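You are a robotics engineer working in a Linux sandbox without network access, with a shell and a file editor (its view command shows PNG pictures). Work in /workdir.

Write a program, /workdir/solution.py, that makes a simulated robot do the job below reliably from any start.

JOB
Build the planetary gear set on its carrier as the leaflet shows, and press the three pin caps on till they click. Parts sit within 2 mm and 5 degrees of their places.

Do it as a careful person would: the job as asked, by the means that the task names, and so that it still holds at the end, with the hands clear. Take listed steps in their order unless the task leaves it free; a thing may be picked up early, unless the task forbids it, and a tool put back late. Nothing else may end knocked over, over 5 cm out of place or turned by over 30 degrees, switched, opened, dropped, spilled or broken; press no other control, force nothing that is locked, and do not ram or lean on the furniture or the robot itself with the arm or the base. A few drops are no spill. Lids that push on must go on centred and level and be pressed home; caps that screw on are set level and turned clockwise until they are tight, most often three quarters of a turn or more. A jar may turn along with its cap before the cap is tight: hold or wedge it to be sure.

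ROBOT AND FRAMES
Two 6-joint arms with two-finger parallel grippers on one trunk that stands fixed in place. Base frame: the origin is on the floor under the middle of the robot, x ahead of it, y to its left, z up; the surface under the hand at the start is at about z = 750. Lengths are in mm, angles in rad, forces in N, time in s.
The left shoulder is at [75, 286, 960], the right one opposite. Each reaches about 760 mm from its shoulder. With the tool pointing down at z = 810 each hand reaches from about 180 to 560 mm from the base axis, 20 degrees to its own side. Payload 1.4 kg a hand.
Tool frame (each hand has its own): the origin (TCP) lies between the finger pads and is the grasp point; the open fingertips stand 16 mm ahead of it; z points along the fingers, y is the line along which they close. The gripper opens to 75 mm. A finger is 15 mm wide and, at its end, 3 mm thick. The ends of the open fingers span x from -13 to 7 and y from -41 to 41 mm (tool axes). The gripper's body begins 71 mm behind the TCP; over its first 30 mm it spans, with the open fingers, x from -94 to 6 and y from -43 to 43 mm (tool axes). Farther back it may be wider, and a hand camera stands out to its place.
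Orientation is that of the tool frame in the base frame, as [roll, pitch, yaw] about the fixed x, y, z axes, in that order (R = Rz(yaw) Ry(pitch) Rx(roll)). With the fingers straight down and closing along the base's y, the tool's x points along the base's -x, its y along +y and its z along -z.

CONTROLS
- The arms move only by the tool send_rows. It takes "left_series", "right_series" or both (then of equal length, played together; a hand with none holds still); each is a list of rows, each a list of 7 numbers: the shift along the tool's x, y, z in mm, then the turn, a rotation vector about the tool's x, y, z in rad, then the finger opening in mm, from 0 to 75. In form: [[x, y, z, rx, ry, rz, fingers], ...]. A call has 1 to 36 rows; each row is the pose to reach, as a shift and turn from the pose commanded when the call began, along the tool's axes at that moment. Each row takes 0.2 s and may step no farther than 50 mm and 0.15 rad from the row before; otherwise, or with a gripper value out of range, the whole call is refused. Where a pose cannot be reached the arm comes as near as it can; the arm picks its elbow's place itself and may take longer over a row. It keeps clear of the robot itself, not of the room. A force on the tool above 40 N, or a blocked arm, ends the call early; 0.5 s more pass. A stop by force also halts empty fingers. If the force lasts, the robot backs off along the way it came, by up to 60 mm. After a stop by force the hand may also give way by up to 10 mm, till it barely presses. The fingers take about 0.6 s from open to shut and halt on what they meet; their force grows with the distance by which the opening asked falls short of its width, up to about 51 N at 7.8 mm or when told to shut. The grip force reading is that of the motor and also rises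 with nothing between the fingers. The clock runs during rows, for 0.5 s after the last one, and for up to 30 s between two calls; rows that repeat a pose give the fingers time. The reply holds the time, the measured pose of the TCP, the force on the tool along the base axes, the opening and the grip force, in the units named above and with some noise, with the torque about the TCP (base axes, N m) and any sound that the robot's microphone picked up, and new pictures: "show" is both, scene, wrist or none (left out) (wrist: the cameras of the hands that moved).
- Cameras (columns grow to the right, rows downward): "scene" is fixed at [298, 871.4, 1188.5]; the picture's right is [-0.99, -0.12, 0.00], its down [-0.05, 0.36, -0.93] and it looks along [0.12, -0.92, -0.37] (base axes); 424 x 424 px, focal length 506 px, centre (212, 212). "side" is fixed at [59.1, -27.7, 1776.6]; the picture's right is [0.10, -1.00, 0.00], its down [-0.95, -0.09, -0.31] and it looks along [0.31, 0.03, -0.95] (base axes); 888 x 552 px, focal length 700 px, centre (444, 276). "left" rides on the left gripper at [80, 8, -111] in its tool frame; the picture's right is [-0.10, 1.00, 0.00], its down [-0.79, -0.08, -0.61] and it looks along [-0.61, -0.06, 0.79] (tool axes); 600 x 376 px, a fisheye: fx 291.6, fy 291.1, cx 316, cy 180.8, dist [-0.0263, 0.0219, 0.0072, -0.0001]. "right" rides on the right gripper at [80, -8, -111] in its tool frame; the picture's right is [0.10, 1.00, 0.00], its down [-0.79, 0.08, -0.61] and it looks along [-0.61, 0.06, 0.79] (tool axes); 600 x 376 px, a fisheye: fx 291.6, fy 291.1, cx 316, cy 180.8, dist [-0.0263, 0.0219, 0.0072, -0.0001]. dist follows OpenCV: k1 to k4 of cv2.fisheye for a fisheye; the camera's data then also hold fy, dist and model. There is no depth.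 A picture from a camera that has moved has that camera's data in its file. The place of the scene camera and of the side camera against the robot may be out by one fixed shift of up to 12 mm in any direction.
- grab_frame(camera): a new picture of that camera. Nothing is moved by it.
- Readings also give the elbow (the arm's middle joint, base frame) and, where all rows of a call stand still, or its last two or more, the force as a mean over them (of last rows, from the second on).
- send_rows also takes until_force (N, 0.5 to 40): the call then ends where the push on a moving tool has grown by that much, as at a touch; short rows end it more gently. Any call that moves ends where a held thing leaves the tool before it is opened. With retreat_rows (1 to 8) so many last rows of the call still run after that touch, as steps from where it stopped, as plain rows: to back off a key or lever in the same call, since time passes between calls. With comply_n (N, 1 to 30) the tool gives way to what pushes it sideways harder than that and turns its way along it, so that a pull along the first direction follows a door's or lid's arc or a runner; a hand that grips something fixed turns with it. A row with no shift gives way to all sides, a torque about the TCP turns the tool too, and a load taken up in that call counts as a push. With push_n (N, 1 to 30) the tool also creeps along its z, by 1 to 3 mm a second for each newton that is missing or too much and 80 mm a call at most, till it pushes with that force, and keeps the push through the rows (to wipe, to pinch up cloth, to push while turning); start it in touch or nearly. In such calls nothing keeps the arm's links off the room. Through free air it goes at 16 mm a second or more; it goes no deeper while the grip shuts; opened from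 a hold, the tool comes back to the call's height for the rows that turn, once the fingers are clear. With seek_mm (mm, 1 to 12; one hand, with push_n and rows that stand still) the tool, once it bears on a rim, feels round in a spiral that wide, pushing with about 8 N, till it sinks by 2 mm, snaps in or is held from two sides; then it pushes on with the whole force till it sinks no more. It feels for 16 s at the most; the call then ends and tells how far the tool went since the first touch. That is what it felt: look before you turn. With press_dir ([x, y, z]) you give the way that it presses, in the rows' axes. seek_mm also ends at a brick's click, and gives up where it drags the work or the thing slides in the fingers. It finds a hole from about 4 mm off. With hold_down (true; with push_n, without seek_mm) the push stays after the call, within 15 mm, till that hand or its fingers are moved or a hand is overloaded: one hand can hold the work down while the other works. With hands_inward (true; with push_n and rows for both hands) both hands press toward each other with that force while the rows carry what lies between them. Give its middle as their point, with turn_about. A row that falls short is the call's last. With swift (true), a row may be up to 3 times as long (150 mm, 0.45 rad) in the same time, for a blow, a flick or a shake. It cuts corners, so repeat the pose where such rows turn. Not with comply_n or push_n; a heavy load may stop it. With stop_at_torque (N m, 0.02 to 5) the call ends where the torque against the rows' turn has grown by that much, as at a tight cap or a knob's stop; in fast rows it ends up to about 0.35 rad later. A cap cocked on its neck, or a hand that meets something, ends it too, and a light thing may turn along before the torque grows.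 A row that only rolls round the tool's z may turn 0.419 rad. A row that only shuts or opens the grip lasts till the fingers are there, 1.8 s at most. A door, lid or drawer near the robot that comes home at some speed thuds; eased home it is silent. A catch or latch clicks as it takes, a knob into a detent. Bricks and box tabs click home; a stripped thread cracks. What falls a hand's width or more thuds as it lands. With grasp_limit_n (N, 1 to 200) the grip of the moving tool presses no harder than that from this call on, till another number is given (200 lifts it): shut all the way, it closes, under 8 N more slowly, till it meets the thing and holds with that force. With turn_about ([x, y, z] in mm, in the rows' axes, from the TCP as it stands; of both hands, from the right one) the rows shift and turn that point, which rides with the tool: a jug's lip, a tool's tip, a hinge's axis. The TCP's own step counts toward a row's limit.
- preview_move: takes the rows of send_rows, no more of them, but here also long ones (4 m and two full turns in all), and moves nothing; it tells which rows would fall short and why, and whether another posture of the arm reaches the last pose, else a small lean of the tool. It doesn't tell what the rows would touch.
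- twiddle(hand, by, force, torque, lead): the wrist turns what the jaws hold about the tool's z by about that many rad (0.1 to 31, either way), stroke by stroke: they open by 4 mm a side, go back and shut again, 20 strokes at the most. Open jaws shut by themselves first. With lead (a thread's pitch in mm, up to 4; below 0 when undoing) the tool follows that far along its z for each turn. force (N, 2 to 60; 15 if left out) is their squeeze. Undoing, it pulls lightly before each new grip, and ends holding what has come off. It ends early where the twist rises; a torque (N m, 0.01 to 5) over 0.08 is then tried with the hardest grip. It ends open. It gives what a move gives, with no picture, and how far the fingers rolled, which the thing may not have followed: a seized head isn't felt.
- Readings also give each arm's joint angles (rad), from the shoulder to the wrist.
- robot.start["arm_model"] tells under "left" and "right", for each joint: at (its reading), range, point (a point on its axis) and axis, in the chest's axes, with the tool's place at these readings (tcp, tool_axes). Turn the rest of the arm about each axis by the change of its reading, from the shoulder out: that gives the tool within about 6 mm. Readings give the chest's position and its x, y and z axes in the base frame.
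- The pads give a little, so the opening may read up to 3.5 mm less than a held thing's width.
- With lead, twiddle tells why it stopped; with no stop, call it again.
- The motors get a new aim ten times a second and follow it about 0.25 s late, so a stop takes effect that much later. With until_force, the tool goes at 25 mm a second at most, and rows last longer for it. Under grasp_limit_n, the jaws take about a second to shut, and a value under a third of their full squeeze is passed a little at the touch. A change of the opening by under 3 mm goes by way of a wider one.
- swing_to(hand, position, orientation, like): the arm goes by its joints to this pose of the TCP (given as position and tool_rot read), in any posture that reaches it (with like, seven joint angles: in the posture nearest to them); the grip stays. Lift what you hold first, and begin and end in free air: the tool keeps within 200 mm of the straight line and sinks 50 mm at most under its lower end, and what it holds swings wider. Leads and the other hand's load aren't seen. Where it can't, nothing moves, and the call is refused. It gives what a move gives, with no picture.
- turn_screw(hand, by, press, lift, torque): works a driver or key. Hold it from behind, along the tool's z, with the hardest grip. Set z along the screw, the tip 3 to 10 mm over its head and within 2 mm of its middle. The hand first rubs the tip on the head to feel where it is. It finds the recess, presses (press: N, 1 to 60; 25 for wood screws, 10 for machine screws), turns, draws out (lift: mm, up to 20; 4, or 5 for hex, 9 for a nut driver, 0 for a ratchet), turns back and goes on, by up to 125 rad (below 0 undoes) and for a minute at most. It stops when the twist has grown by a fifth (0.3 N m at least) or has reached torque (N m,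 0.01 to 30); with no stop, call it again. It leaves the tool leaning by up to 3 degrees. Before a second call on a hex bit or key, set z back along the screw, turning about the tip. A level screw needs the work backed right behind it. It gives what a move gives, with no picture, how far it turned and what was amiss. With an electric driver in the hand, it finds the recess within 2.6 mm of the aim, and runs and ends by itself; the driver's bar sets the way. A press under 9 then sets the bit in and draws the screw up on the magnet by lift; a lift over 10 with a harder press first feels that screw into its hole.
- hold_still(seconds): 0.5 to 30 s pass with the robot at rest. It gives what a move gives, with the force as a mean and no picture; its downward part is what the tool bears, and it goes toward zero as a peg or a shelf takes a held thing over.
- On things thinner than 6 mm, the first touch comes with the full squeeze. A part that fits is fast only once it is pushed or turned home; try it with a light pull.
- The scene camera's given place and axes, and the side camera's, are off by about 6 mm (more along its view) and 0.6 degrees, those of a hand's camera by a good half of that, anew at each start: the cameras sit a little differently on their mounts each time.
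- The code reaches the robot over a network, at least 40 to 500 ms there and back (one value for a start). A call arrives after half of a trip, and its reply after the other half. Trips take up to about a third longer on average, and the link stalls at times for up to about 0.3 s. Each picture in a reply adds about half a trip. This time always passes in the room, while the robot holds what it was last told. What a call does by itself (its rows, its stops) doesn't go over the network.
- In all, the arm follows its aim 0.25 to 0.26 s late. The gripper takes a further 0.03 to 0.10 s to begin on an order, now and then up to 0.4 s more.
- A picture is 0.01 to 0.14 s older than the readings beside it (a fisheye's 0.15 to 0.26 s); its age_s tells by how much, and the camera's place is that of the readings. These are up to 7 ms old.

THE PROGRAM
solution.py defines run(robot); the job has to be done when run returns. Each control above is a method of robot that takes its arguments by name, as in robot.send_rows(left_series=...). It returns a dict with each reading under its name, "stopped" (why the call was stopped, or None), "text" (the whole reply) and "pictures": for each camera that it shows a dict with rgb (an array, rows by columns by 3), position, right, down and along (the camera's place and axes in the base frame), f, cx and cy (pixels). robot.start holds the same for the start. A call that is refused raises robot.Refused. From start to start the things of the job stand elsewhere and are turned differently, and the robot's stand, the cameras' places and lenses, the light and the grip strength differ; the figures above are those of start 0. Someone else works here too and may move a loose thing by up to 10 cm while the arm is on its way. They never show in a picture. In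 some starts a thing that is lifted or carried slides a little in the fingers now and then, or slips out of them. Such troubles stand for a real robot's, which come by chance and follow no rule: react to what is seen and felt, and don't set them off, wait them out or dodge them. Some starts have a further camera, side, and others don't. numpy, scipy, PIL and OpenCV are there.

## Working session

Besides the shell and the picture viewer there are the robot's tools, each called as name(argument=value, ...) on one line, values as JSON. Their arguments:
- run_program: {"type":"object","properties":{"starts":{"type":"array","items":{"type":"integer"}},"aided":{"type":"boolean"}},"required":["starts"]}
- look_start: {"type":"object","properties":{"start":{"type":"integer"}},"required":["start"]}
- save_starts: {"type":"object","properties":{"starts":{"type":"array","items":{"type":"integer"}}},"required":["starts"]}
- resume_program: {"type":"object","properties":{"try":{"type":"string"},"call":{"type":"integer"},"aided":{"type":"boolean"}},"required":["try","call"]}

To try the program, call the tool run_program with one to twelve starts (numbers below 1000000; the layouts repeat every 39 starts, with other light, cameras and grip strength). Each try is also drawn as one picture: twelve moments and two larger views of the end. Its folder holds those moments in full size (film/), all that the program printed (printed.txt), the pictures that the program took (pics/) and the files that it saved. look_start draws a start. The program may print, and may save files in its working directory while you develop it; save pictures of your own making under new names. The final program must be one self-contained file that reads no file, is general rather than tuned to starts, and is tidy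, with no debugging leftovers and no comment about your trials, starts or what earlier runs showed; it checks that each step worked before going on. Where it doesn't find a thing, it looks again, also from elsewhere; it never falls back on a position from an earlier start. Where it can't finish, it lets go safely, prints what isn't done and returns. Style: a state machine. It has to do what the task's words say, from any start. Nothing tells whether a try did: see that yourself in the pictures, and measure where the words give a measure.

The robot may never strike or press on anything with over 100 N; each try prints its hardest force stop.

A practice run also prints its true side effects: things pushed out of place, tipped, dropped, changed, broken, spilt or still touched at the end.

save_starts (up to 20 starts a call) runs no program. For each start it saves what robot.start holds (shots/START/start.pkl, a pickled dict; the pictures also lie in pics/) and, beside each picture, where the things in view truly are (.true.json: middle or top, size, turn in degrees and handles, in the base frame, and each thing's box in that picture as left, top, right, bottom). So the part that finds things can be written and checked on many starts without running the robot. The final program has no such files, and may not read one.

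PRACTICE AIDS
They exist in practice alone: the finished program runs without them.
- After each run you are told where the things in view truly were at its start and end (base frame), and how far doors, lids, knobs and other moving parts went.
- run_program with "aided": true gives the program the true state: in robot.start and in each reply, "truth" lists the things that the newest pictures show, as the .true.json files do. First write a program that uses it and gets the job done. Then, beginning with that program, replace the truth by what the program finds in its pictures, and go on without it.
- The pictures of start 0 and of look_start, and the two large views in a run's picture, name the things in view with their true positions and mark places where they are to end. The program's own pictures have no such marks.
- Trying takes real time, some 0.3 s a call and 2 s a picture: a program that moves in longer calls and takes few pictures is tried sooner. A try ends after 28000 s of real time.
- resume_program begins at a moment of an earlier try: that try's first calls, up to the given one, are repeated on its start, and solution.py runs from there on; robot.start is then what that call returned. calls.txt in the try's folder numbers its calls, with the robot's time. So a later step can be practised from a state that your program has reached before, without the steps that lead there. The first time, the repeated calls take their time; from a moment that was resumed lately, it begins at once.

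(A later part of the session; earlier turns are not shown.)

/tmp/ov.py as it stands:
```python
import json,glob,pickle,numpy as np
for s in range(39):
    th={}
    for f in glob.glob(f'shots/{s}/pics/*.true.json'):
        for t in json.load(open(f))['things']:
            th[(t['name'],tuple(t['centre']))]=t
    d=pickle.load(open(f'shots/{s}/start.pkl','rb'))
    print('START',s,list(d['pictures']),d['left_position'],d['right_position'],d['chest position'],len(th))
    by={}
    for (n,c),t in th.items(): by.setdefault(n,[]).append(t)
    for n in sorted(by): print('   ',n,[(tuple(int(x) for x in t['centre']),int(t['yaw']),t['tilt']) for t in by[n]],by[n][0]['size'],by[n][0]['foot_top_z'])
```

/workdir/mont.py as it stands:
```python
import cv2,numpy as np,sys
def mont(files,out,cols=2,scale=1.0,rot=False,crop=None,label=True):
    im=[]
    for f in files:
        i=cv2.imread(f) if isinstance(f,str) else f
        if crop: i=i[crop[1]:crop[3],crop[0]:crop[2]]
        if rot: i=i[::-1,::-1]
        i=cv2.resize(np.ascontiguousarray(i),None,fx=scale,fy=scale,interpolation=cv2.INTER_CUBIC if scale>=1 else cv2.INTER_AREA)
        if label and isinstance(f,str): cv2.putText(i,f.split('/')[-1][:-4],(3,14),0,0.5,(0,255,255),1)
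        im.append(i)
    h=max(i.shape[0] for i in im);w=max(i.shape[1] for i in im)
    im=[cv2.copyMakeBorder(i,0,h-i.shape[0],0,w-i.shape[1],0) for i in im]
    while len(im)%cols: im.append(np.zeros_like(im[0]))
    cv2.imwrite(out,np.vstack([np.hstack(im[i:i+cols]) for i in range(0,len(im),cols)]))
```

View /workdir/v/a.png

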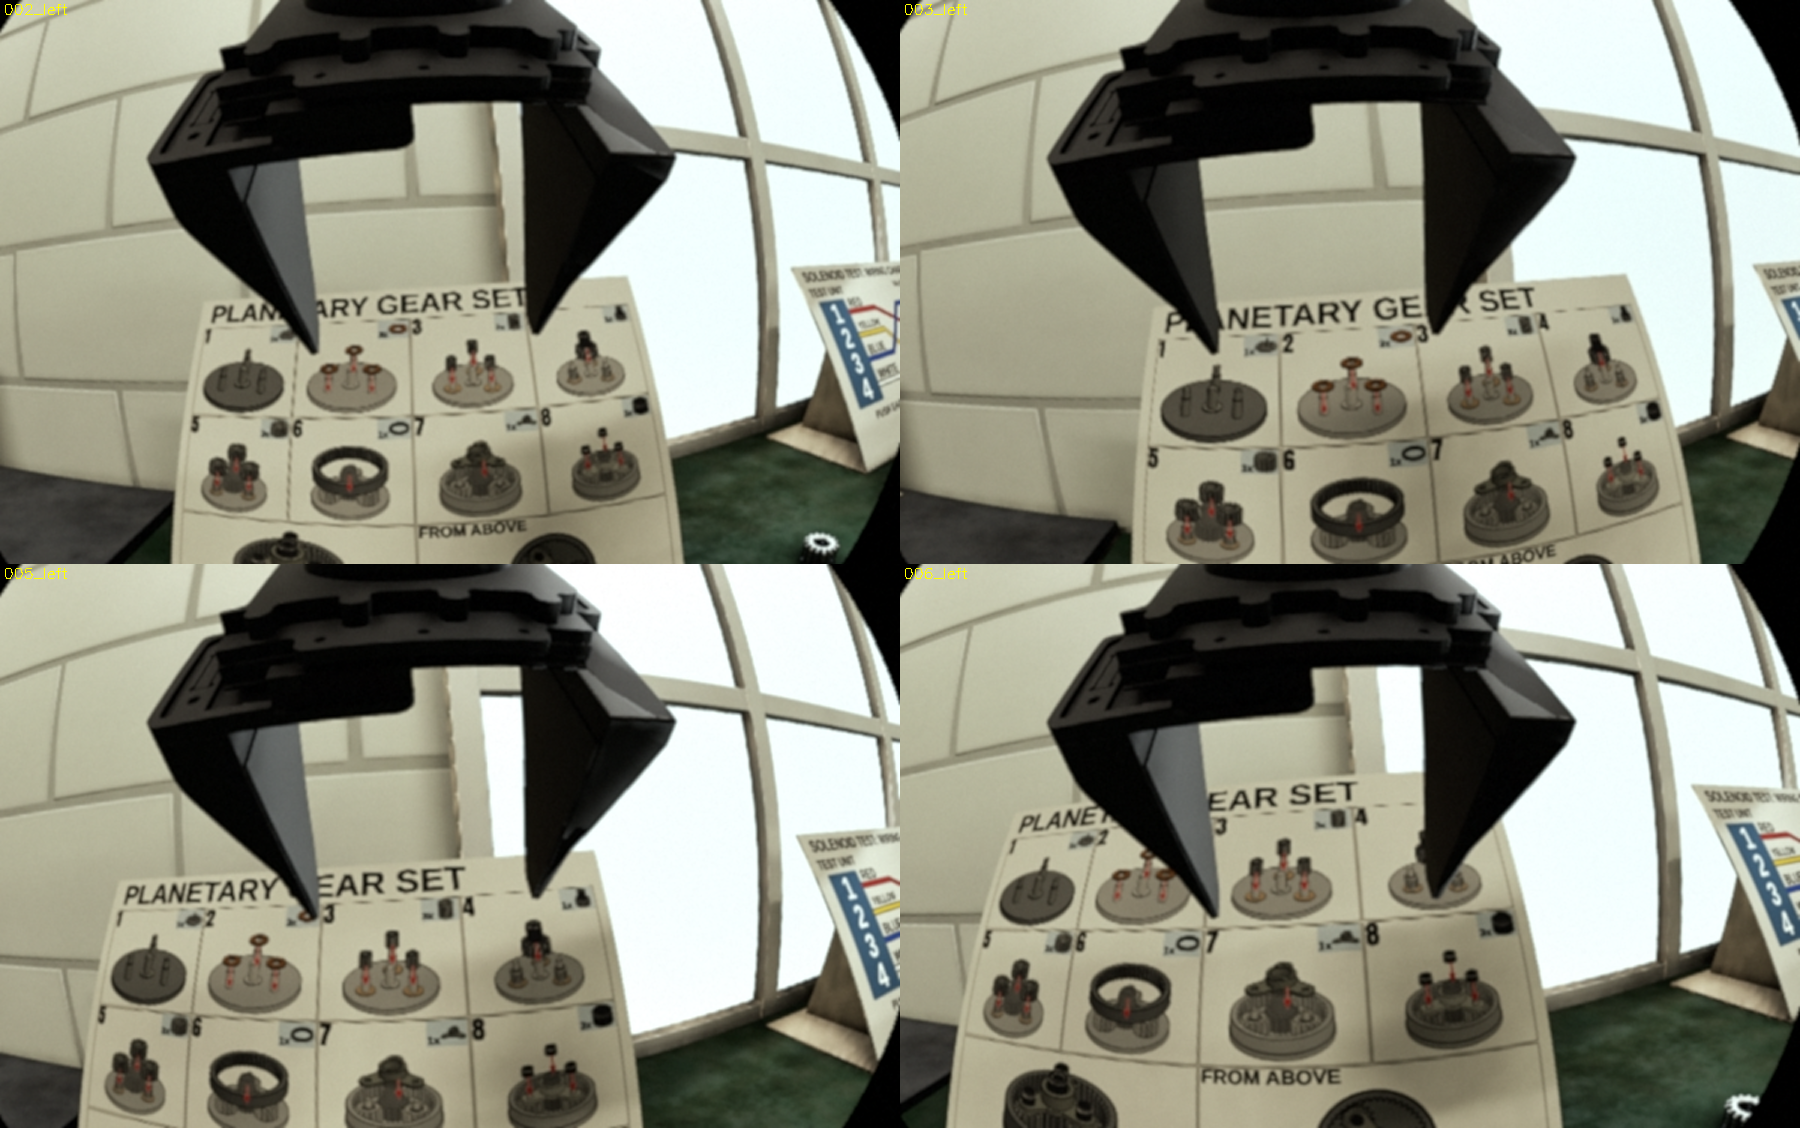

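View /workdir/v/b.png

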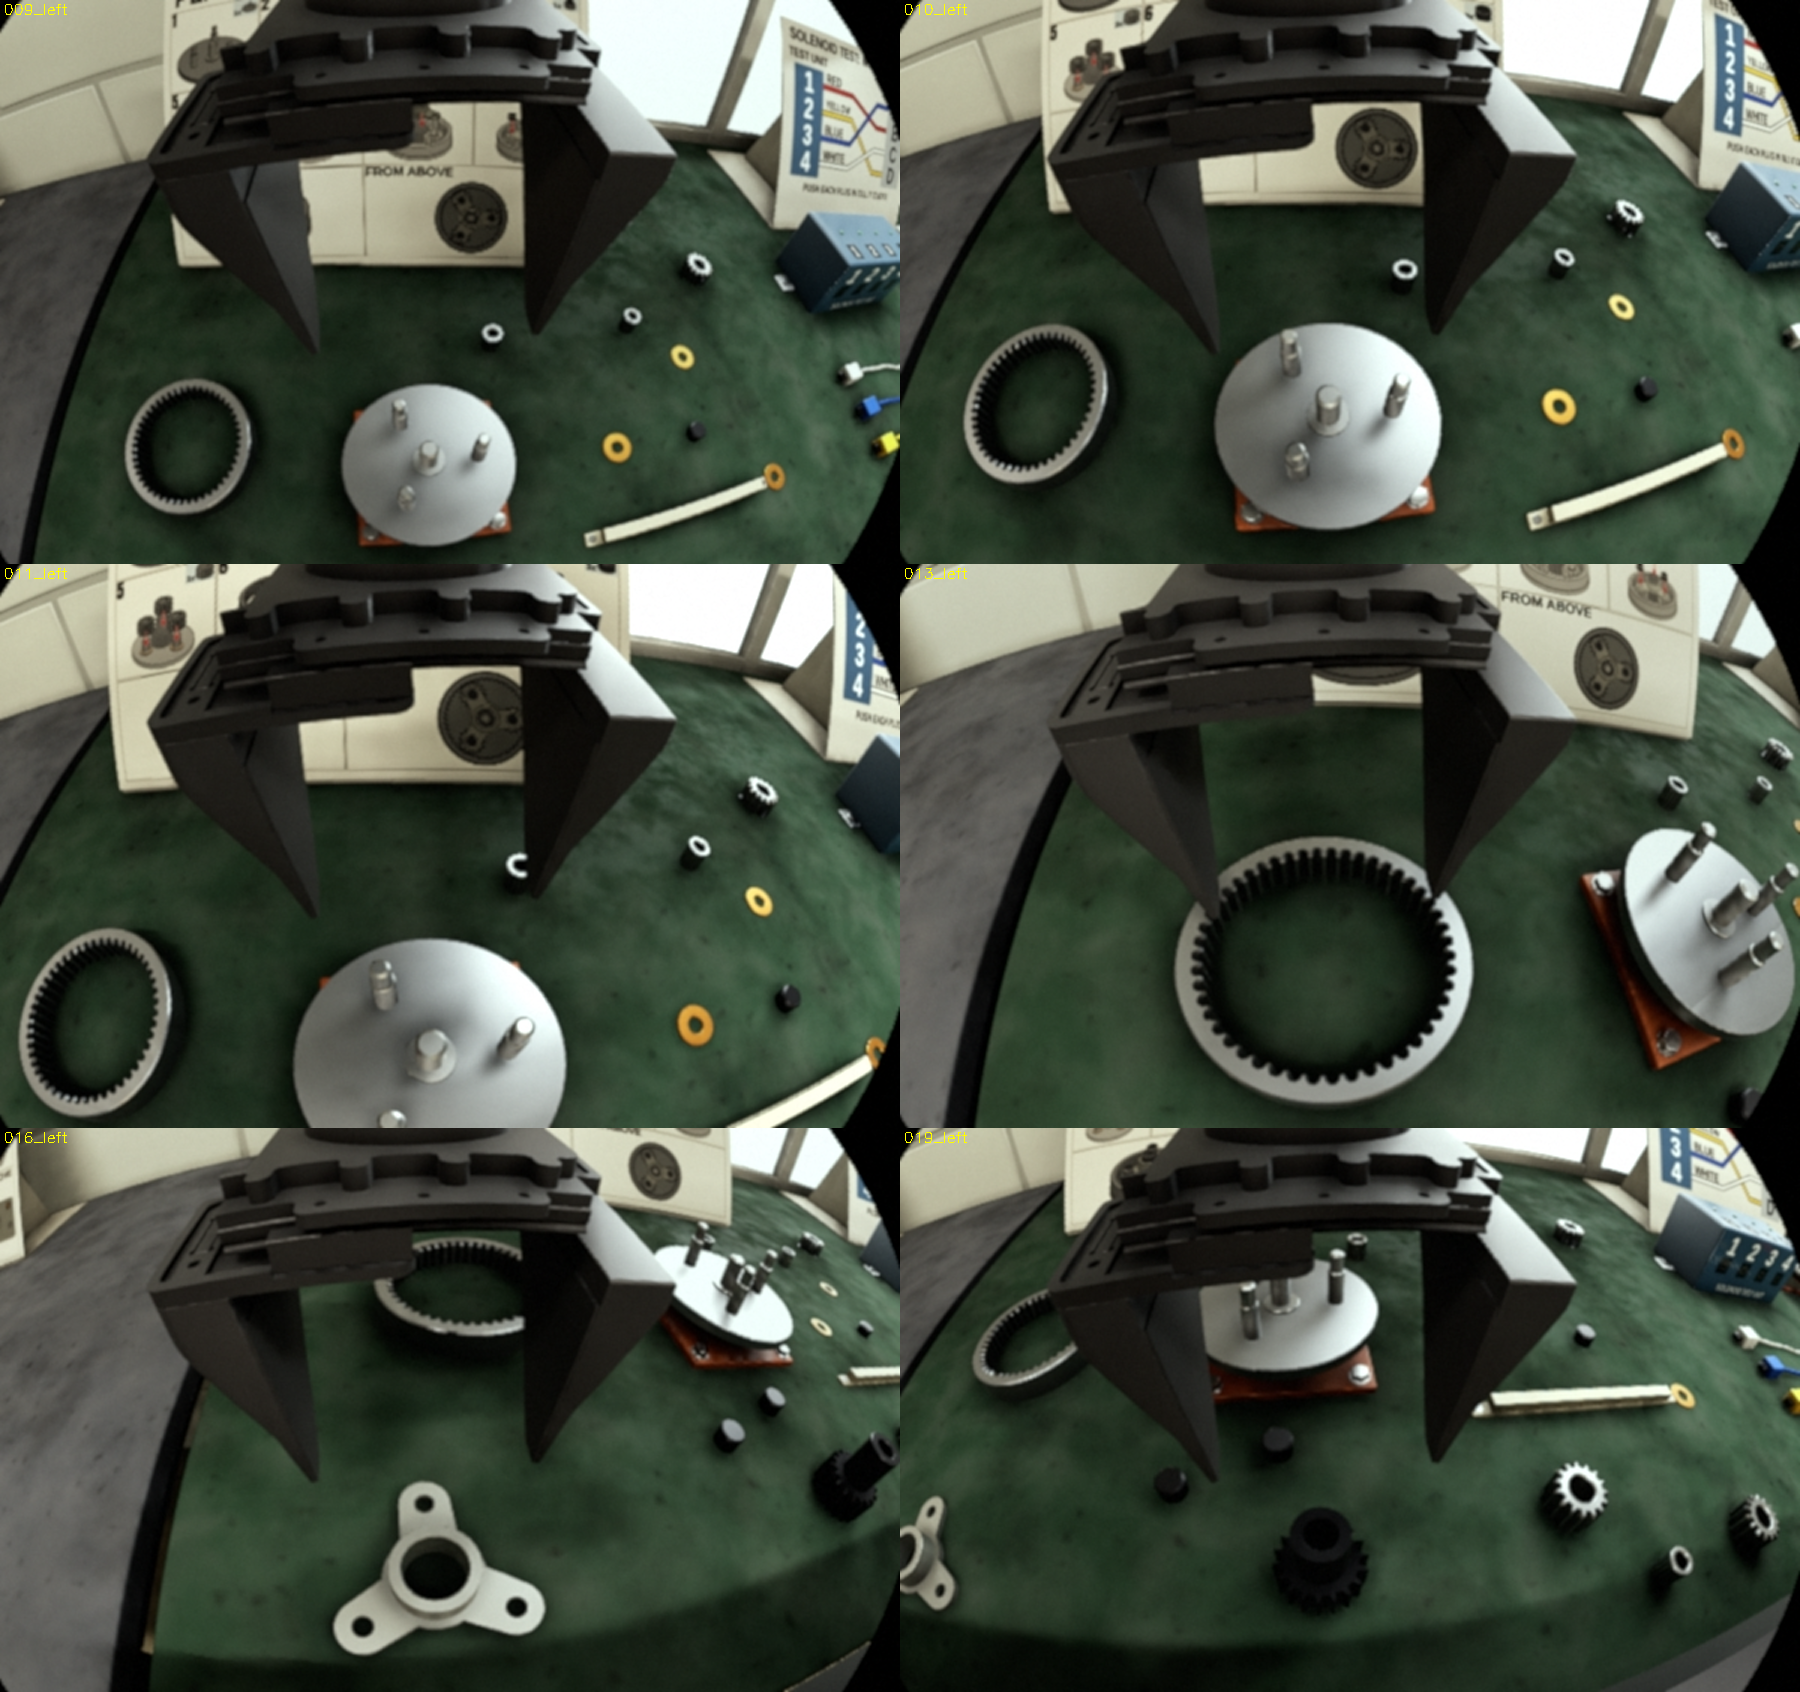

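```bash
cd /workdir; cat > dev.py <<'E'
import numpy as np, cv2, json, glob, pickle
from scipy.spatial.transform import Rotation as Ro
from mont import mont
np.set_printoptions(precision=2,suppress=True,linewidth=170)
def loadpic(f):
    f=f.replace('.png','')
    j=json.load(open(f+'.json')); j['rgb']=cv2.imread(f+'.png')[...,::-1].copy()
    return j
def camRT(j):
    R=np.array([j['right'],j['down'],j['along']],float).T
    u,_,vt=np.linalg.svd(R); return u@vt,np.array(j['position'],float)
def projc(j,X):
    X=np.asarray(X,float)
    if j.get('model')!='fisheye':
        return np.stack([j['cx']+j['f']*X[...,0]/X[...,2],j['cy']+j['f']*X[...,1]/X[...,2]],-1)
    r=np.hypot(X[...,0],X[...,1])+1e-12; t=np.arctan2(r,X[...,2]); k=j['dist']; t2=t*t
    td=t*(1+t2*(k[0]+t2*(k[1]+t2*(k[2]+t2*k[3]))))
    return np.stack([j['cx']+j['f']*td*X[...,0]/r,j['cy']+j['fy']*td*X[...,1]/r],-1)
def proj(j,P,RT=None):
    R,T=RT or camRT(j); return projc(j,(np.asarray(P,float)-T)@R)
def truth(s):
    th={}
    for f in glob.glob(f'/workdir/shots/{s%39}/pics/*.true.json'):
        for t in json.load(open(f))['things']: th[(t['name'],tuple(t['centre']))]=t
    return list(th.values())
def circ(c,r,n=60):
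    a=np.arange(n)*2*np.pi/n
    return np.asarray(c,float)+r*np.stack([np.cos(a),np.sin(a),0*a],-1)
E
python3 -c "
from dev import *
ims=[]
for f in ['009_left','013_left','019_left','026_right','027_right','028_right']:
    j=loadpic('runs/003_start0/pics/'+f); im=j['rgb'][...,::-1].copy()
    for t in truth(0):
        P=circ([*t['centre'][:2],t['foot_top_z'][1] if 'carrier'!=t['name'][-7:] else 770],t['size'][0]/2)
        for u in proj(j,P): cv2.circle(im,tuple(int(round(x)) for x in u),0,(255,0,255))
    ims.append(im)
mont(ims,'v/a.png',2,1.5,True)
for s in range(0,39,4):
    d=pickle.load(open(f'shots/{s}/start.pkl','rb'))
    for h in ('left','right'):
        j=d['pictures'][h];R,T=camRT(j);Rt=Ro.from_euler('xyz',d[h+'_tool_rot']).as_matrix()
        print(s,h,Rt.T@(T-d[h+'_position']),(Rt.T@R).T.ravel(),j['f'],j['fy'],j['cx'],j['cy'],j['dist'].tolist(),j['rgb'].shape,d[h+'_width'])
"
python3 /tmp/ov.py | grep -E "START|planet carrier" | awk '/START/{s=$2} /carrier/{print s,$3,$4,$6}' | tr '\n' ';'
```

```text
0 left [  80.79    7.78 -110.81] [-0.1   1.    0.   -0.79 -0.08 -0.61 -0.61 -0.06  0.79] 291.6 291.1 316.0 180.8 [-0.0263, 0.0219, 0.0072, -0.0001] (376, 600, 3) 74.9
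0 right [  80.11   -7.23 -109.58] [ 0.1   1.    0.   -0.79  0.08 -0.61 -0.61  0.06  0.79] 291.6 291.1 316.0 180.8 [-0.0263, 0.0219, 0.0072, -0.0001] (376, 600, 3) 74.9
4 left [  81.1     7.65 -110.64] [-0.1   1.    0.   -0.79 -0.08 -0.61 -0.61 -0.06  0.79] 291.6 291.1 316.0 180.8 [-0.0263, 0.0219, 0.0072, -0.0001] (376, 600, 3) 75.0
4 right [  81.2    -8.16 -109.51] [ 0.1   1.    0.   -0.79  0.08 -0.61 -0.61  0.06  0.79] 291.6 291.1 316.0 180.8 [-0.0263, 0.0219, 0.0072, -0.0001] (376, 600, 3) 75.0
8 left [  80.52    7.55 -111.04] [-0.1   1.    0.   -0.79 -0.08 -0.61 -0.61 -0.06  0.79] 291.6 291.1 316.0 180.8 [-0.0263, 0.0219, 0.0072, -0.0001] (376, 600, 3) 75.0
8 right [  80.84   -8.23 -109.6 ] [ 0.1   1.   -0.   -0.79  0.08 -0.61 -0.61  0.06  0.79] 291.6 291.1 316.0 180.8 [-0.0263, 0.0219, 0.0072, -0.0001] (376, 600, 3) 75.0
12 left [  79.88    8.03 -111.21] [-0.1   1.    0.   -0.79 -0.08 -0.61 -0.61 -0.06  0.79] 291.6 291.1 316.0 180.8 [-0.0263, 0.0219, 0.0072, -0.0001] (376, 600, 3) 75.0
12 right [  80.55   -8.8  -109.59] [ 0.1   1.    0.   -0.79  0.08 -0.61 -0.61  0.06  0.79] 291.6 291.1 316.0 180.8 [-0.0263, 0.0219, 0.0072, -0.0001] (376, 600, 3) 75.0
16 left [  80.16    8.27 -110.97] [-0.1   1.   -0.   -0.79 -0.08 -0.61 -0.61 -0.06  0.79] 291.6 291.1 316.0 180.8 [-0.0263, 0.0219, 0.0072, -0.0001] (376, 600, 3) 74.9
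16 right [  79.93   -8.21 -109.94] [ 0.1   1.   -0.   -0.79  0.08 -0.61 -0.61  0.06  0.79] 291.6 291.1 316.0 180.8 [-0.0263, 0.0219, 0.0072, -0.0001] (376, 600, 3) 74.9
20 left [  80.22    8.22 -111.1 ] [-0.1   1.    0.   -0.79 -0.08 -0.61 -0.61 -0.06  0.79] 291.6 291.1 316.0 180.8 [-0.0263, 0.0219, 0.0072, -0.0001] (376, 600, 3) 75.0
20 right [  80.5    -8.57 -109.54] [ 0.1   1.    0.   -0.79  0.08 -0.61 -0.61  0.06  0.79] 291.6 291.1 316.0 180.8 [-0.0263, 0.0219, 0.0072, -0.0001] (376, 600, 3) 75.0
24 left [  80.79    7.9  -110.77] [-0.1   1.   -0.   -0.79 -0.08 -0.61 -0.61 -0.06  0.79] 291.6 291.1 316.0 180.8 [-0.0263, 0.0219, 0.0072, -0.0001] (376, 600, 3) 75.0
24 right [  80.45   -7.39 -109.95] [ 0.1   1.   -0.   -0.79  0.08 -0.61 -0.61  0.06  0.79] 291.6 291.1 316.0 180.8 [-0.0263, 0.0219, 0.0072, -0.0001] (376, 600, 3) 75.0
28 left [  79.99    8.19 -111.21] [-0.1   1.   -0.   -0.79 -0.08 -0.61 -0.61 -0.06  0.79] 291.6 291.1 316.0 180.8 [-0.0263, 0.0219, 0.0072, -0.0001] (376, 600, 3) 75.0
28 right [  80.2    -8.52 -109.17] [ 0.1   1.    0.   -0.79  0.08 -0.61 -0.61  0.06  0.79] 291.6 291.1 316.0 180.8 [-0.0263, 0.0219, 0.0072, -0.0001] (376, 600, 3) 75.0
32 left [  79.88    8.09 -111.01] [-0.1   1.   -0.   -0.79 -0.08 -0.61 -0.61 -0.06  0.79] 291.6 291.1 316.0 180.8 [-0.0263, 0.0219, 0.0072, -0.0001] (376, 600, 3) 74.9
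32 right [  80.33   -8.4  -109.65] [ 0.1   1.   -0.   -0.79  0.08 -0.61 -0.61  0.06  0.79] 291.6 291.1 316.0 180.8 [-0.0263, 0.0219, 0.0072, -0.0001] (376, 600, 3) 74.9
36 left [  80.07    8.17 -111.31] [-0.1   1.   -0.   -0.79 -0.08 -0.61 -0.61 -0.06  0.79] 291.6 291.1 316.0 180.8 [-0.0263, 0.0219, 0.0072, -0.0001] (376, 600, 3) 75.0
36 right [  79.88   -8.84 -109.83] [ 0.1   1.   -0.   -0.79  0.08 -0.61 -0.61  0.06  0.79] 291.6 291.1 316.0 180.8 [-0.0263, 0.0219, 0.0072, -0.0001] (376, 600, 3) 75.0
0 [((395, 65, -90,;1 [((495, 165, -90,;2 [((395, 65, -90,;4 [((445, 65, -90,;6 [((445, 15, -90,;7 [((445, 165, -90,;8 [((495, 65, -90,;11 [((395, 15, -90,;12 [((495, 15, -90,;13 [((445, -35, -90,;14 [((395, 115, -90,;16 [((445, 65, -90,;17 [((445, 15, -90,;18 [((395, 115, -90,;19 [((395, 15, -90,;20 [((445, 115, -90,;21 [((445, 15, -90,;23 [((445, 15, -90,;24 [((445, 165, -90,;25 [((445, 65, -90,;26 [((445, 115, -90,;27 [((495, 15, -90,;28 [((495, 65, -90,;29 [((345, -35, -90,;30 [((495, 65, -90,;34 [((495, 115, -90,;35 [((495, 15, -90,;37 [((395, 115, -90,;
```

View /workdir/v/a.png

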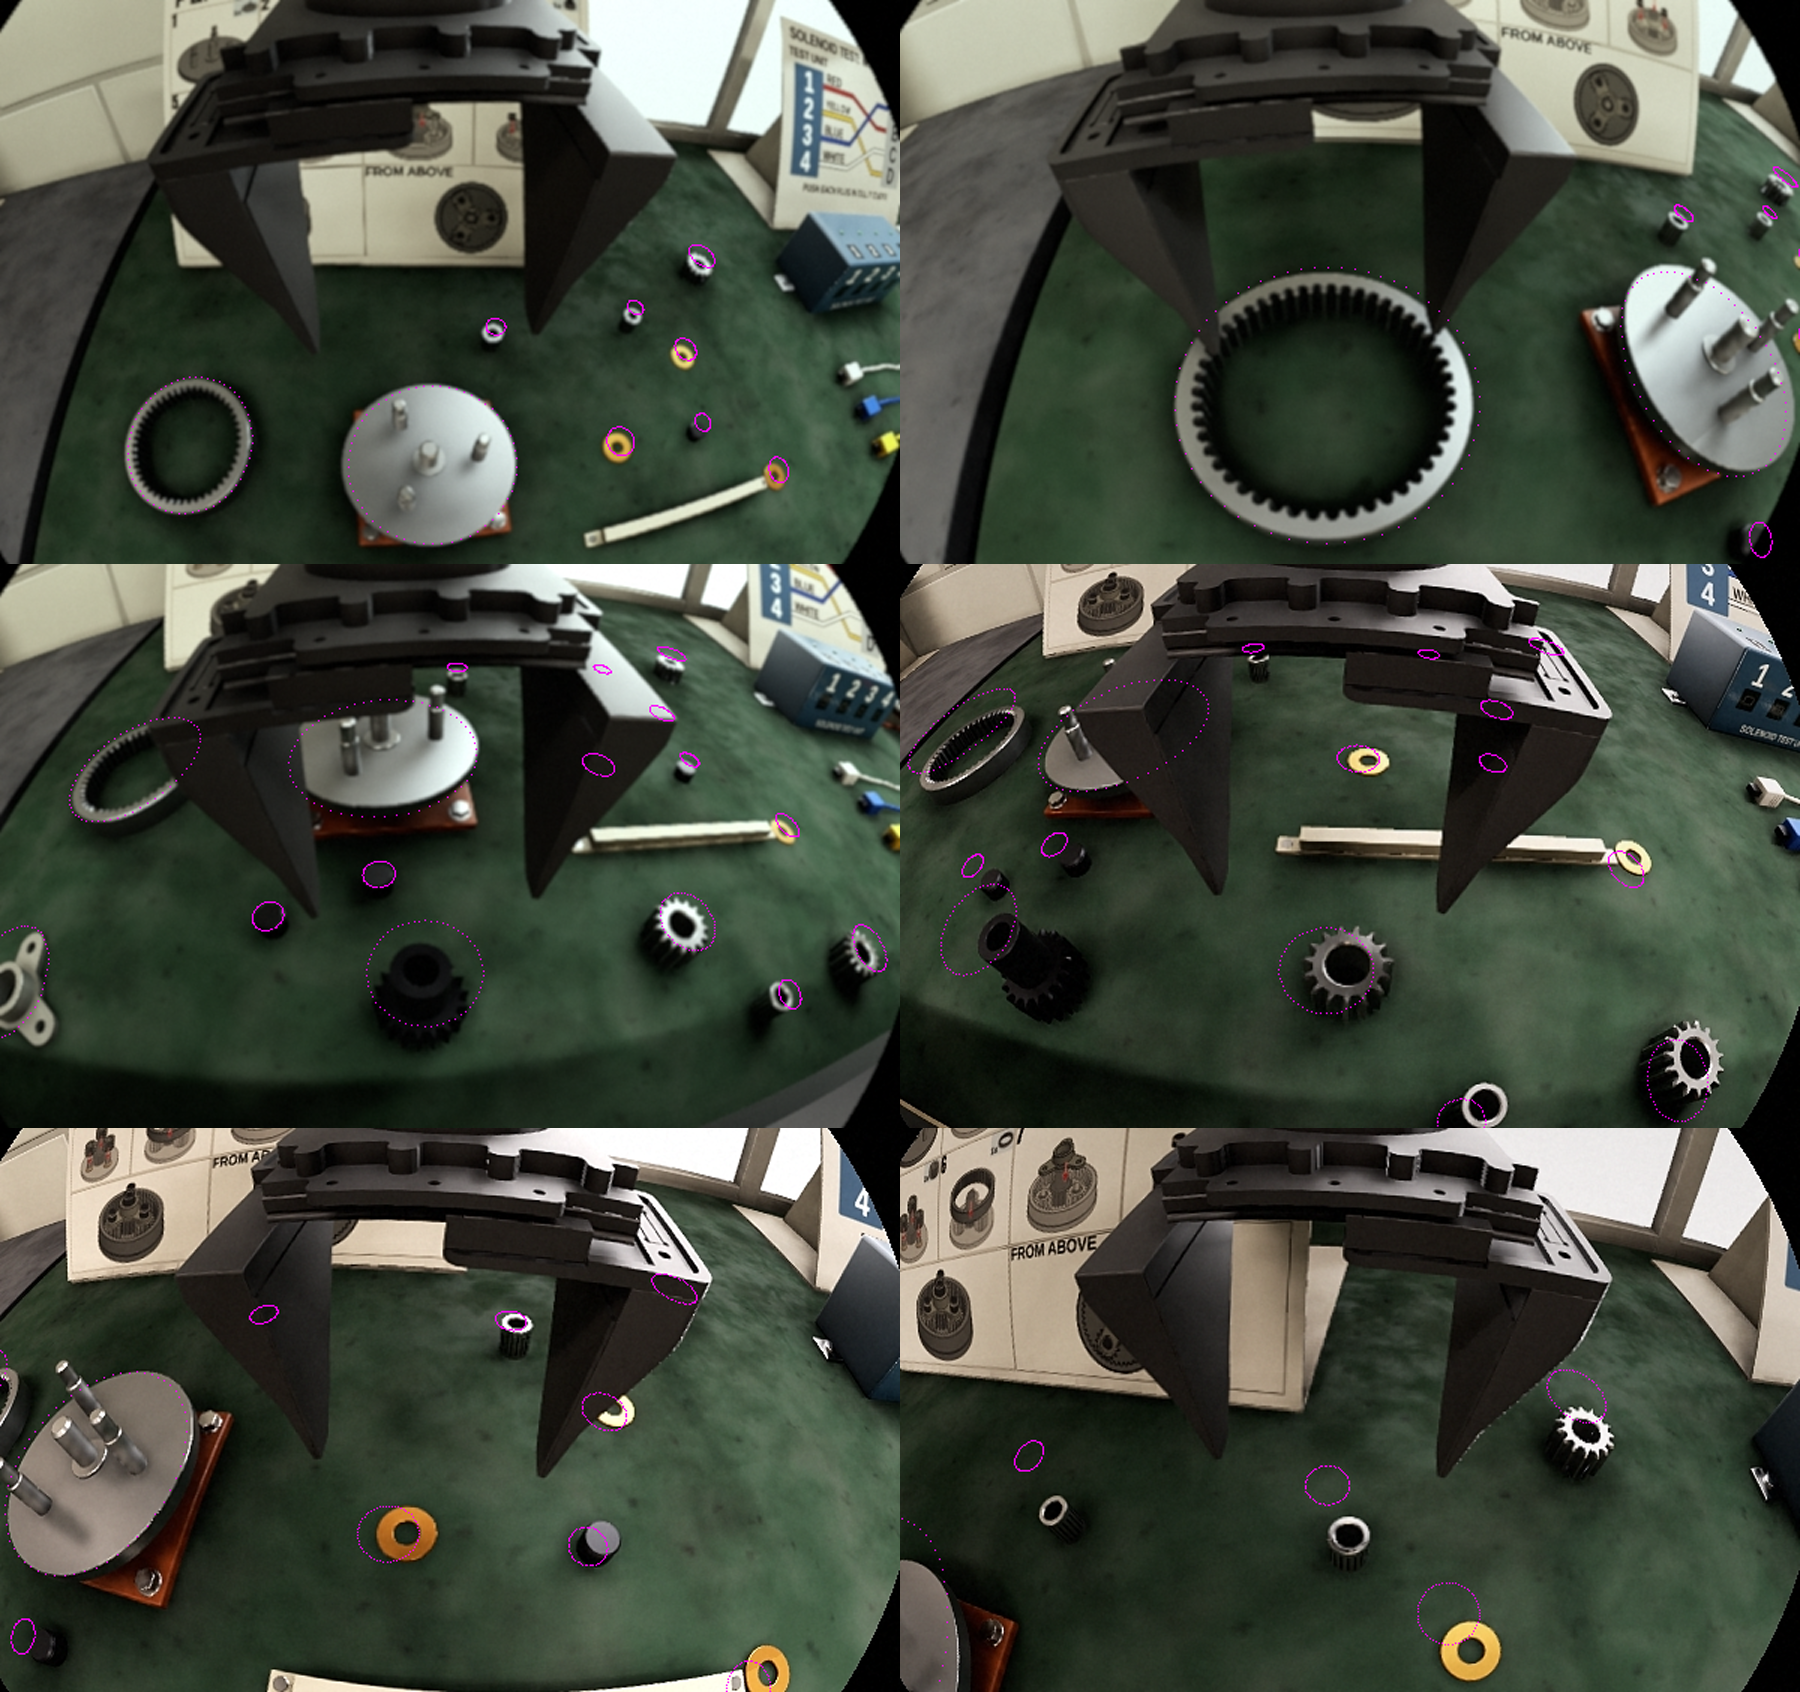

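```bash
cd /workdir; python3 -c "
from dev import *
ims=[]
for s in range(0,20):
    i=cv2.imread(f'shots/{s}/pics/000_left.png')[:230,60:510][::-1,::-1].copy(); cv2.putText(i,str(s),(5,20),0,0.7,(0,255,255),2); ims.append(i)
mont(ims,'v/a.png',4,1)
"

```

```text
(no output)
```

View /workdir/v/a.png

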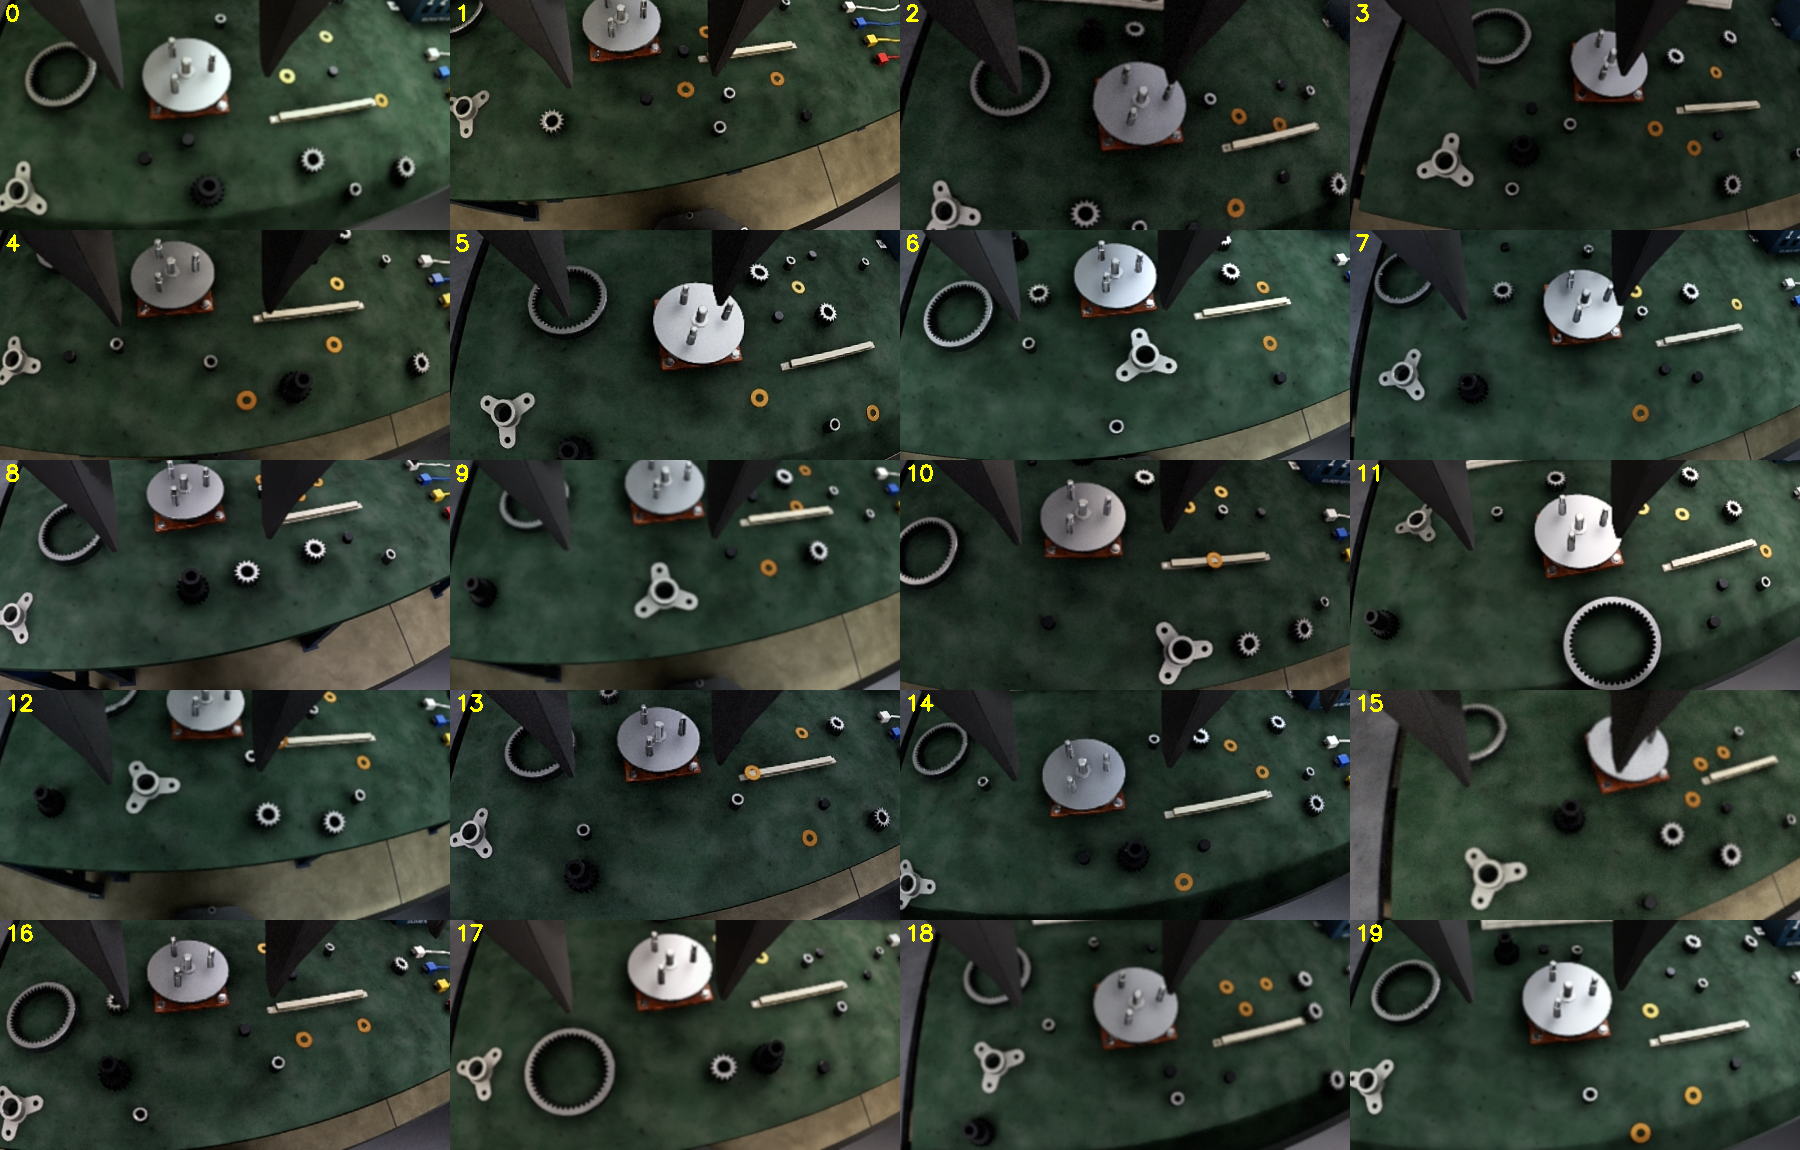

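```bash
cd /workdir; cat > explib.py <<'E'
import numpy as np, cv2, pickle, os, time
from scipy.spatial.transform import Rotation as Ro
np.set_printoptions(precision=2,suppress=True,linewidth=170)
LOG=[]
def Rdown(yaw=0,pitch=0,roll=0):
    return Ro.from_euler('z',yaw).as_matrix()@Ro.from_euler('y',-pitch).as_matrix()@Ro.from_euler('x',roll).as_matrix()@np.diag([-1.,1,-1])
class Arm:
    def __init__(s,robot,h):
        s.r=robot;s.h=h;st=robot.start
        s.p=np.array(st[h+'_position']);s.R=Ro.from_euler('xyz',st[h+'_tool_rot']).as_matrix();s.w=st[h+'_width']
    def rows(s,rows,tag='',**kw):
        o=s.r.send_rows(**{s.h+'_series':[[float(x) for x in r] for r in rows]},**kw)
        r=rows[-1]; s.p=s.p+s.R@np.array(r[:3]); s.R=s.R@Ro.from_rotvec(r[3:6]).as_matrix(); s.w=r[6]
        Rm=Ro.from_euler('xyz',o[s.h+'_tool_rot']).as_matrix()
        print(len(LOG),tag,s.h,'cmd',s.p,'err',np.round(o[s.h+'_position']-s.p,1),np.round(np.degrees(Ro.from_matrix(Rm@s.R.T).as_rotvec()),2),'F',o[s.h+'_contact_force'],'w',o[s.h+'_width'],o[s.h+'_grasp_force'],o['stopped'])
        LOG.append(dict(h=s.h,p=s.p.copy(),R=s.R.copy(),o=o,tag=tag))
        return o
    def go(s,p,R=None,w=None,step=30,hold=1,**kw):
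        R=s.R if R is None else R; w=s.w if w is None else w
        d=s.R.T@(np.array(p)-s.p); rv=Ro.from_matrix(s.R.T@R).as_rotvec()
        n=int(max(1,np.ceil(np.linalg.norm(d)/step),np.ceil(np.linalg.norm(rv)/.12)))
        rows=[[*(d*k/n),*(rv*k/n),w] for k in range(1,n+1)]
        rows+=[rows[-1]]*hold
        return s.rows(rows,**kw)
    def cam(s,c,R,**kw):
        return s.go(np.array(c)-R@np.array([80,8 if s.h=='left' else -8,-111.]),R,**kw)
def save(): pickle.dump(LOG,open('log.pkl','wb'))
E
cat > body.py <<'E'
def run(robot):
    t0=time.time()
    L=Arm(robot,'left');Rr=Arm(robot,'right')
    S=dict(show='wrist')
    Rr.go([300,-400,1000],Rdown())
    L.go([440,15,950],Rdown(-.5,.3),**S)
    for yaw in (-.9,-.4,0.2,-1.5):
        R=Rdown(yaw,.75); u=np.array([np.cos(yaw),np.sin(yaw),0])
        L.cam([395,15,940]-u*100,R); L.cam([395,15,855]-u*85,R,**S); L.cam([395,15,940]-u*100,R)
    for yaw in (-.9,0.2,-1.8):
        R=Rdown(yaw,-.4); u=np.array([np.cos(yaw),np.sin(yaw),0])
        L.cam([395,15,1020]-u*20,R); L.cam([395,15,950]-u*20,R,**S)
    L.go([400,100,950],Rdown())
    for name,c,h in (('bear',(453,122),20),('spider',(458,248),16),('sun',(298,291),46),('ring',(241,6),19)):
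        yaw=0 if name in('bear','spider') else -1.57
        u=np.array([np.cos(yaw),np.sin(yaw),0]);c=np.array([*c,750.])
        R=Rdown(yaw,.55)
        L.cam(c+[0,0,200]-u*50,R); L.cam(c+[0,0,h+80 if name!='sun' else 100]-u*65,R,**S,tag=name); L.cam(c+[0,0,200]-u*50,R)
        R=Rdown(yaw,0)
        L.cam(c+[0,0,220]-u*50,R); L.cam(c+[0,0,150]-u*(45 if name!='ring' else 65),R,**S,tag=name); L.cam(c+[0,0,220]-u*50,R)
    for w in (75,50,30,16,0):
        L.go([430,15,900],Rdown(0,0),w=w,hold=5,**S,tag='fingers')
    L.go([430,15,900],Rdown(0,0),w=75,hold=3)
    rng=np.random.default_rng(0)
    for k in range(30):
        while 1:
            p=np.array([rng.uniform(250,520),rng.uniform(-100,330),rng.uniform(850,900)])
            if np.hypot(p[0]-60,p[1]-300)<470 and np.hypot(p[0]-60,p[1]-300)>220: break
        az=np.arctan2(p[1]-300,p[0]-60)
        L.go(p,Rdown(az+rng.uniform(-1.2,1.2),rng.uniform(-.1,.3)),**S,tag='rand')
    L.go([300,350,1000],Rdown())
    for k in range(30):
        while 1:
            p=np.array([rng.uniform(250,520),rng.uniform(-300,50),rng.uniform(850,900)])
            if np.hypot(p[0]-60,p[1]+300)<470 and np.hypot(p[0]-60,p[1]+300)>220: break
        az=np.arctan2(p[1]+300,p[0]-60)
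        Rr.go(p,Rdown(az+rng.uniform(-1.2,1.2),rng.uniform(-.1,.3)),**S,tag='rand')
    save(); print('real',time.time()-t0)
E
cat explib.py body.py > solution.py
```

```text
(no output)
```

run_program(starts=[11])

```text
start 11: the program ran to its end; ended at 252 s after 112 calls; force stops 2, the hardest at 42 N; side effects: none; picture: runs/004_start11/film.png
truly, at the start (base frame, mm): pinion washer middle [431.0, -95.0, 751.0], turned -60.0 degrees; needle bearing middle [453.0, 122.0, 760.0], turned 51.0 degrees; planet pinion middle [501.0, 27.0, 760.0], turned -2.0 degrees; pinion washer middle [406.0, -158.0, 751.0], turned -85.0 degrees; needle bearing middle [255.0, -235.0, 760.0], turned 18.0 degrees; planet pinion middle [471.0, -202.0, 760.0], turned -151.0 degrees; pinion washer middle [306.0, -283.0, 751.0], turned -104.0 degrees; needle bearing middle [588.0, -151.0, 760.0], turned -96.0 degrees; planet pinion middle [387.0, -248.0, 760.0], turned -170.0 degrees; sun pinion middle [298.0, 291.0, 773.0], turned 1.0 degrees; ring gear middle [241.0, 6.0, 759.0], turned 30.0 degrees; carrier spider middle [458.0, 248.0, 758.0], turned -143.0 degrees; pin cap middle [277.0, -169.0, 755.0], turned -154.0 degrees; pin cap middle [230.0, -133.0, 755.0], turned 63.0 degrees; pin cap middle [488.0, -153.0, 755.0], turned -84.0 degrees; planet carrier middle [395.0, 15.0, 786.0], turned -90.0 degrees
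truly, at the end (base frame, mm): pinion washer middle [431.0, -95.0, 751.0], turned -60.0 degrees; needle bearing middle [453.0, 122.0, 760.0], turned 51.0 degrees; planet pinion middle [501.0, 27.0, 760.0], turned -2.0 degrees; pinion washer middle [406.0, -158.0, 751.0], turned -85.0 degrees; needle bearing middle [255.0, -235.0, 760.0], turned 18.0 degrees; planet pinion middle [471.0, -202.0, 760.0], turned -151.0 degrees; pinion washer middle [306.0, -283.0, 751.0], turned -104.0 degrees; needle bearing middle [588.0, -151.0, 760.0], turned -96.0 degrees; planet pinion middle [387.0, -248.0, 760.0], turned -170.0 degrees; sun pinion middle [298.0, 291.0, 773.0], turned 1.0 degrees; ring gear middle [241.0, 6.0, 759.0], turned 30.0 degrees; carrier spider middle [458.0, 246.0, 758.0], turned -140.0 degrees; pin cap middle [277.0, -169.0, 755.0], turned -154.0 degrees; pin cap middle [230.0, -133.0, 755.0], turned 63.0 degrees; pin cap middle [488.0, -153.0, 755.0], turned -84.0 degrees; planet carrier middle [395.0, 15.0, 786.0], turned -90.0 degrees
r [-0.3 -4.5 -0.2] [-0.27 -0.52 -0.55] F [-1.8, 0.2, -0.4] w 75.0 0.0 None
92 rand right cmd [ 284.4  -274.25  853.52] err [-0.1 -0.8 -1.6] [-0.35  0.05 -0.02] F [0.7, 0.1, -0.3] w 75.0 0.0 None
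93 rand right cmd [ 384.07 -242.76  883.69] err [-0.6 -0.5  0.8] [-0.31 -0.37  0.15] F [1.1, 0.6, -0.3] w 75.0 0.0 None
94 rand right cmd [ 374.3  -122.39  889.48] err [ 0.4 -1.7 -1. ] [ 0.07 -0.32 -0.06] F [-1.6, -0.5, -0.4] w 75.0 0.0 None
95 rand right cmd [303.25 -17.15 874.44] err [ 1.6 -1.3  0.1] [-0.02 -0.37 -0.49] F [0.6, -0.6, -0.7] w 75.0 0.1 None
96 rand right cmd [469.65 -89.   882.76] err [0.3 0.  1.2] [ 0.12 -0.51  0.33] F [-2.7, -2.3, 0.1] w 75.0 0.0 None
97 rand right cmd [ 475.45 -166.36  866.28] err [-0.1 -1.7 -3.3] [-0.94  0.04 -0.2 ] F [2.4, 0.8, 0.0] w 75.0 0.0 None
98 rand right cmd [ 381.09 -152.08  893.88] err [ 1.7 -1.7 -2. ] [-0.06  0.07  0.  ] F [2.0, 0.7, -0.4] w 75.0 0.1 None
99 rand right cmd [ 465.09 -221.14  868.12] err [-0.3 -0.4  1.6] [-0.38 -0.48 -0.32] F [-1.9, 0.5, -0.7] w 75.0 0.1 None
100 rand right cmd [ 280.41 -157.57  850.02] err [ 0.7 -3.3 -2.8] [-0.56 -0.03 -0.61] F [0.5, 0.6, 0.1] w 75.0 0.1 None
101 rand right cmd [287.51 -53.67 891.06] err [ 2.2 -3.7 -0.8] [-0.52 -0.32 -0.59] F [0.5, -1.5, -0.4] w 75.0 0.1 None
102 rand right cmd [364.51  42.89 898.7 ] err [-0.7 -0.7 -0.8] [ 0.23 -0.4   0.26] F [-1.2, -1.4, -0.9] w 75.0 0.0 None
103 rand right cmd [ 496.74 -133.35  893.19] err [-1.7  0.   2.5] [ 0.17 -0.27 -0.33] F [-1.9, -1.9, -0.1] w 75.0 0.2 None
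104 rand right cmd [ 457.27 -100.26  854.69] err [ 0.1 -3.5 -3.3] [-0.65  0.13  0.07] F [1.9, 1.2, 0.0] w 75.0 0.1 None
105 rand right cmd [ 378.57 -150.01  871.19] err [ 1.2 -1.1 -2.2] [-0.27  0.02 -0.19] F [0.6, 1.2, 0.2] w 75.0 0.1 None
106 rand right cmd [ 442.1  -100.84  891.3 ] err [-2.3 -5.3  0. ] [-0.72  0.04 -0.02] F [-2.8, -0.7, -0.1] w 75.0 0.0 None
107 rand right cmd [355.75 -36.43 871.96] err [-1.5 -4.1 -0.6] [-0.15 -0.21 -0.36] F [-1.5, -2.4, -0.4] w 75.0 0.1 None
108 rand right cmd [ 446.05 -201.97  859.53] err [-0.4 -3.7 -1.9] [-0.8   0.16 -0.21] F [0.0, -0.3, -0.2] w 75.0 0.0 None
109 rand right cmd [380.81  14.59 854.3 ] err [-0.5 -2.4  0.2] [ 0.18 -0.16  0.18] F [-2.5, -1.2, -0.3] w 75.0 0.1 None
110 rand right cmd [297.36 -63.82 868.14] err [-0.6 -1.  -2.9] [-0.51  0.44  0.43] F [1.6, 1.4, -0.6] w 75.0 0.0 None
111 rand right cmd [ 303.81 -120.74  851.2 ] err [-2.7 -1.  -3.2] [-0.58  0.12  0.61] F [0.1, 0.6, -0.7] w 75.0 0.1 None
real 187.25695300102234
```

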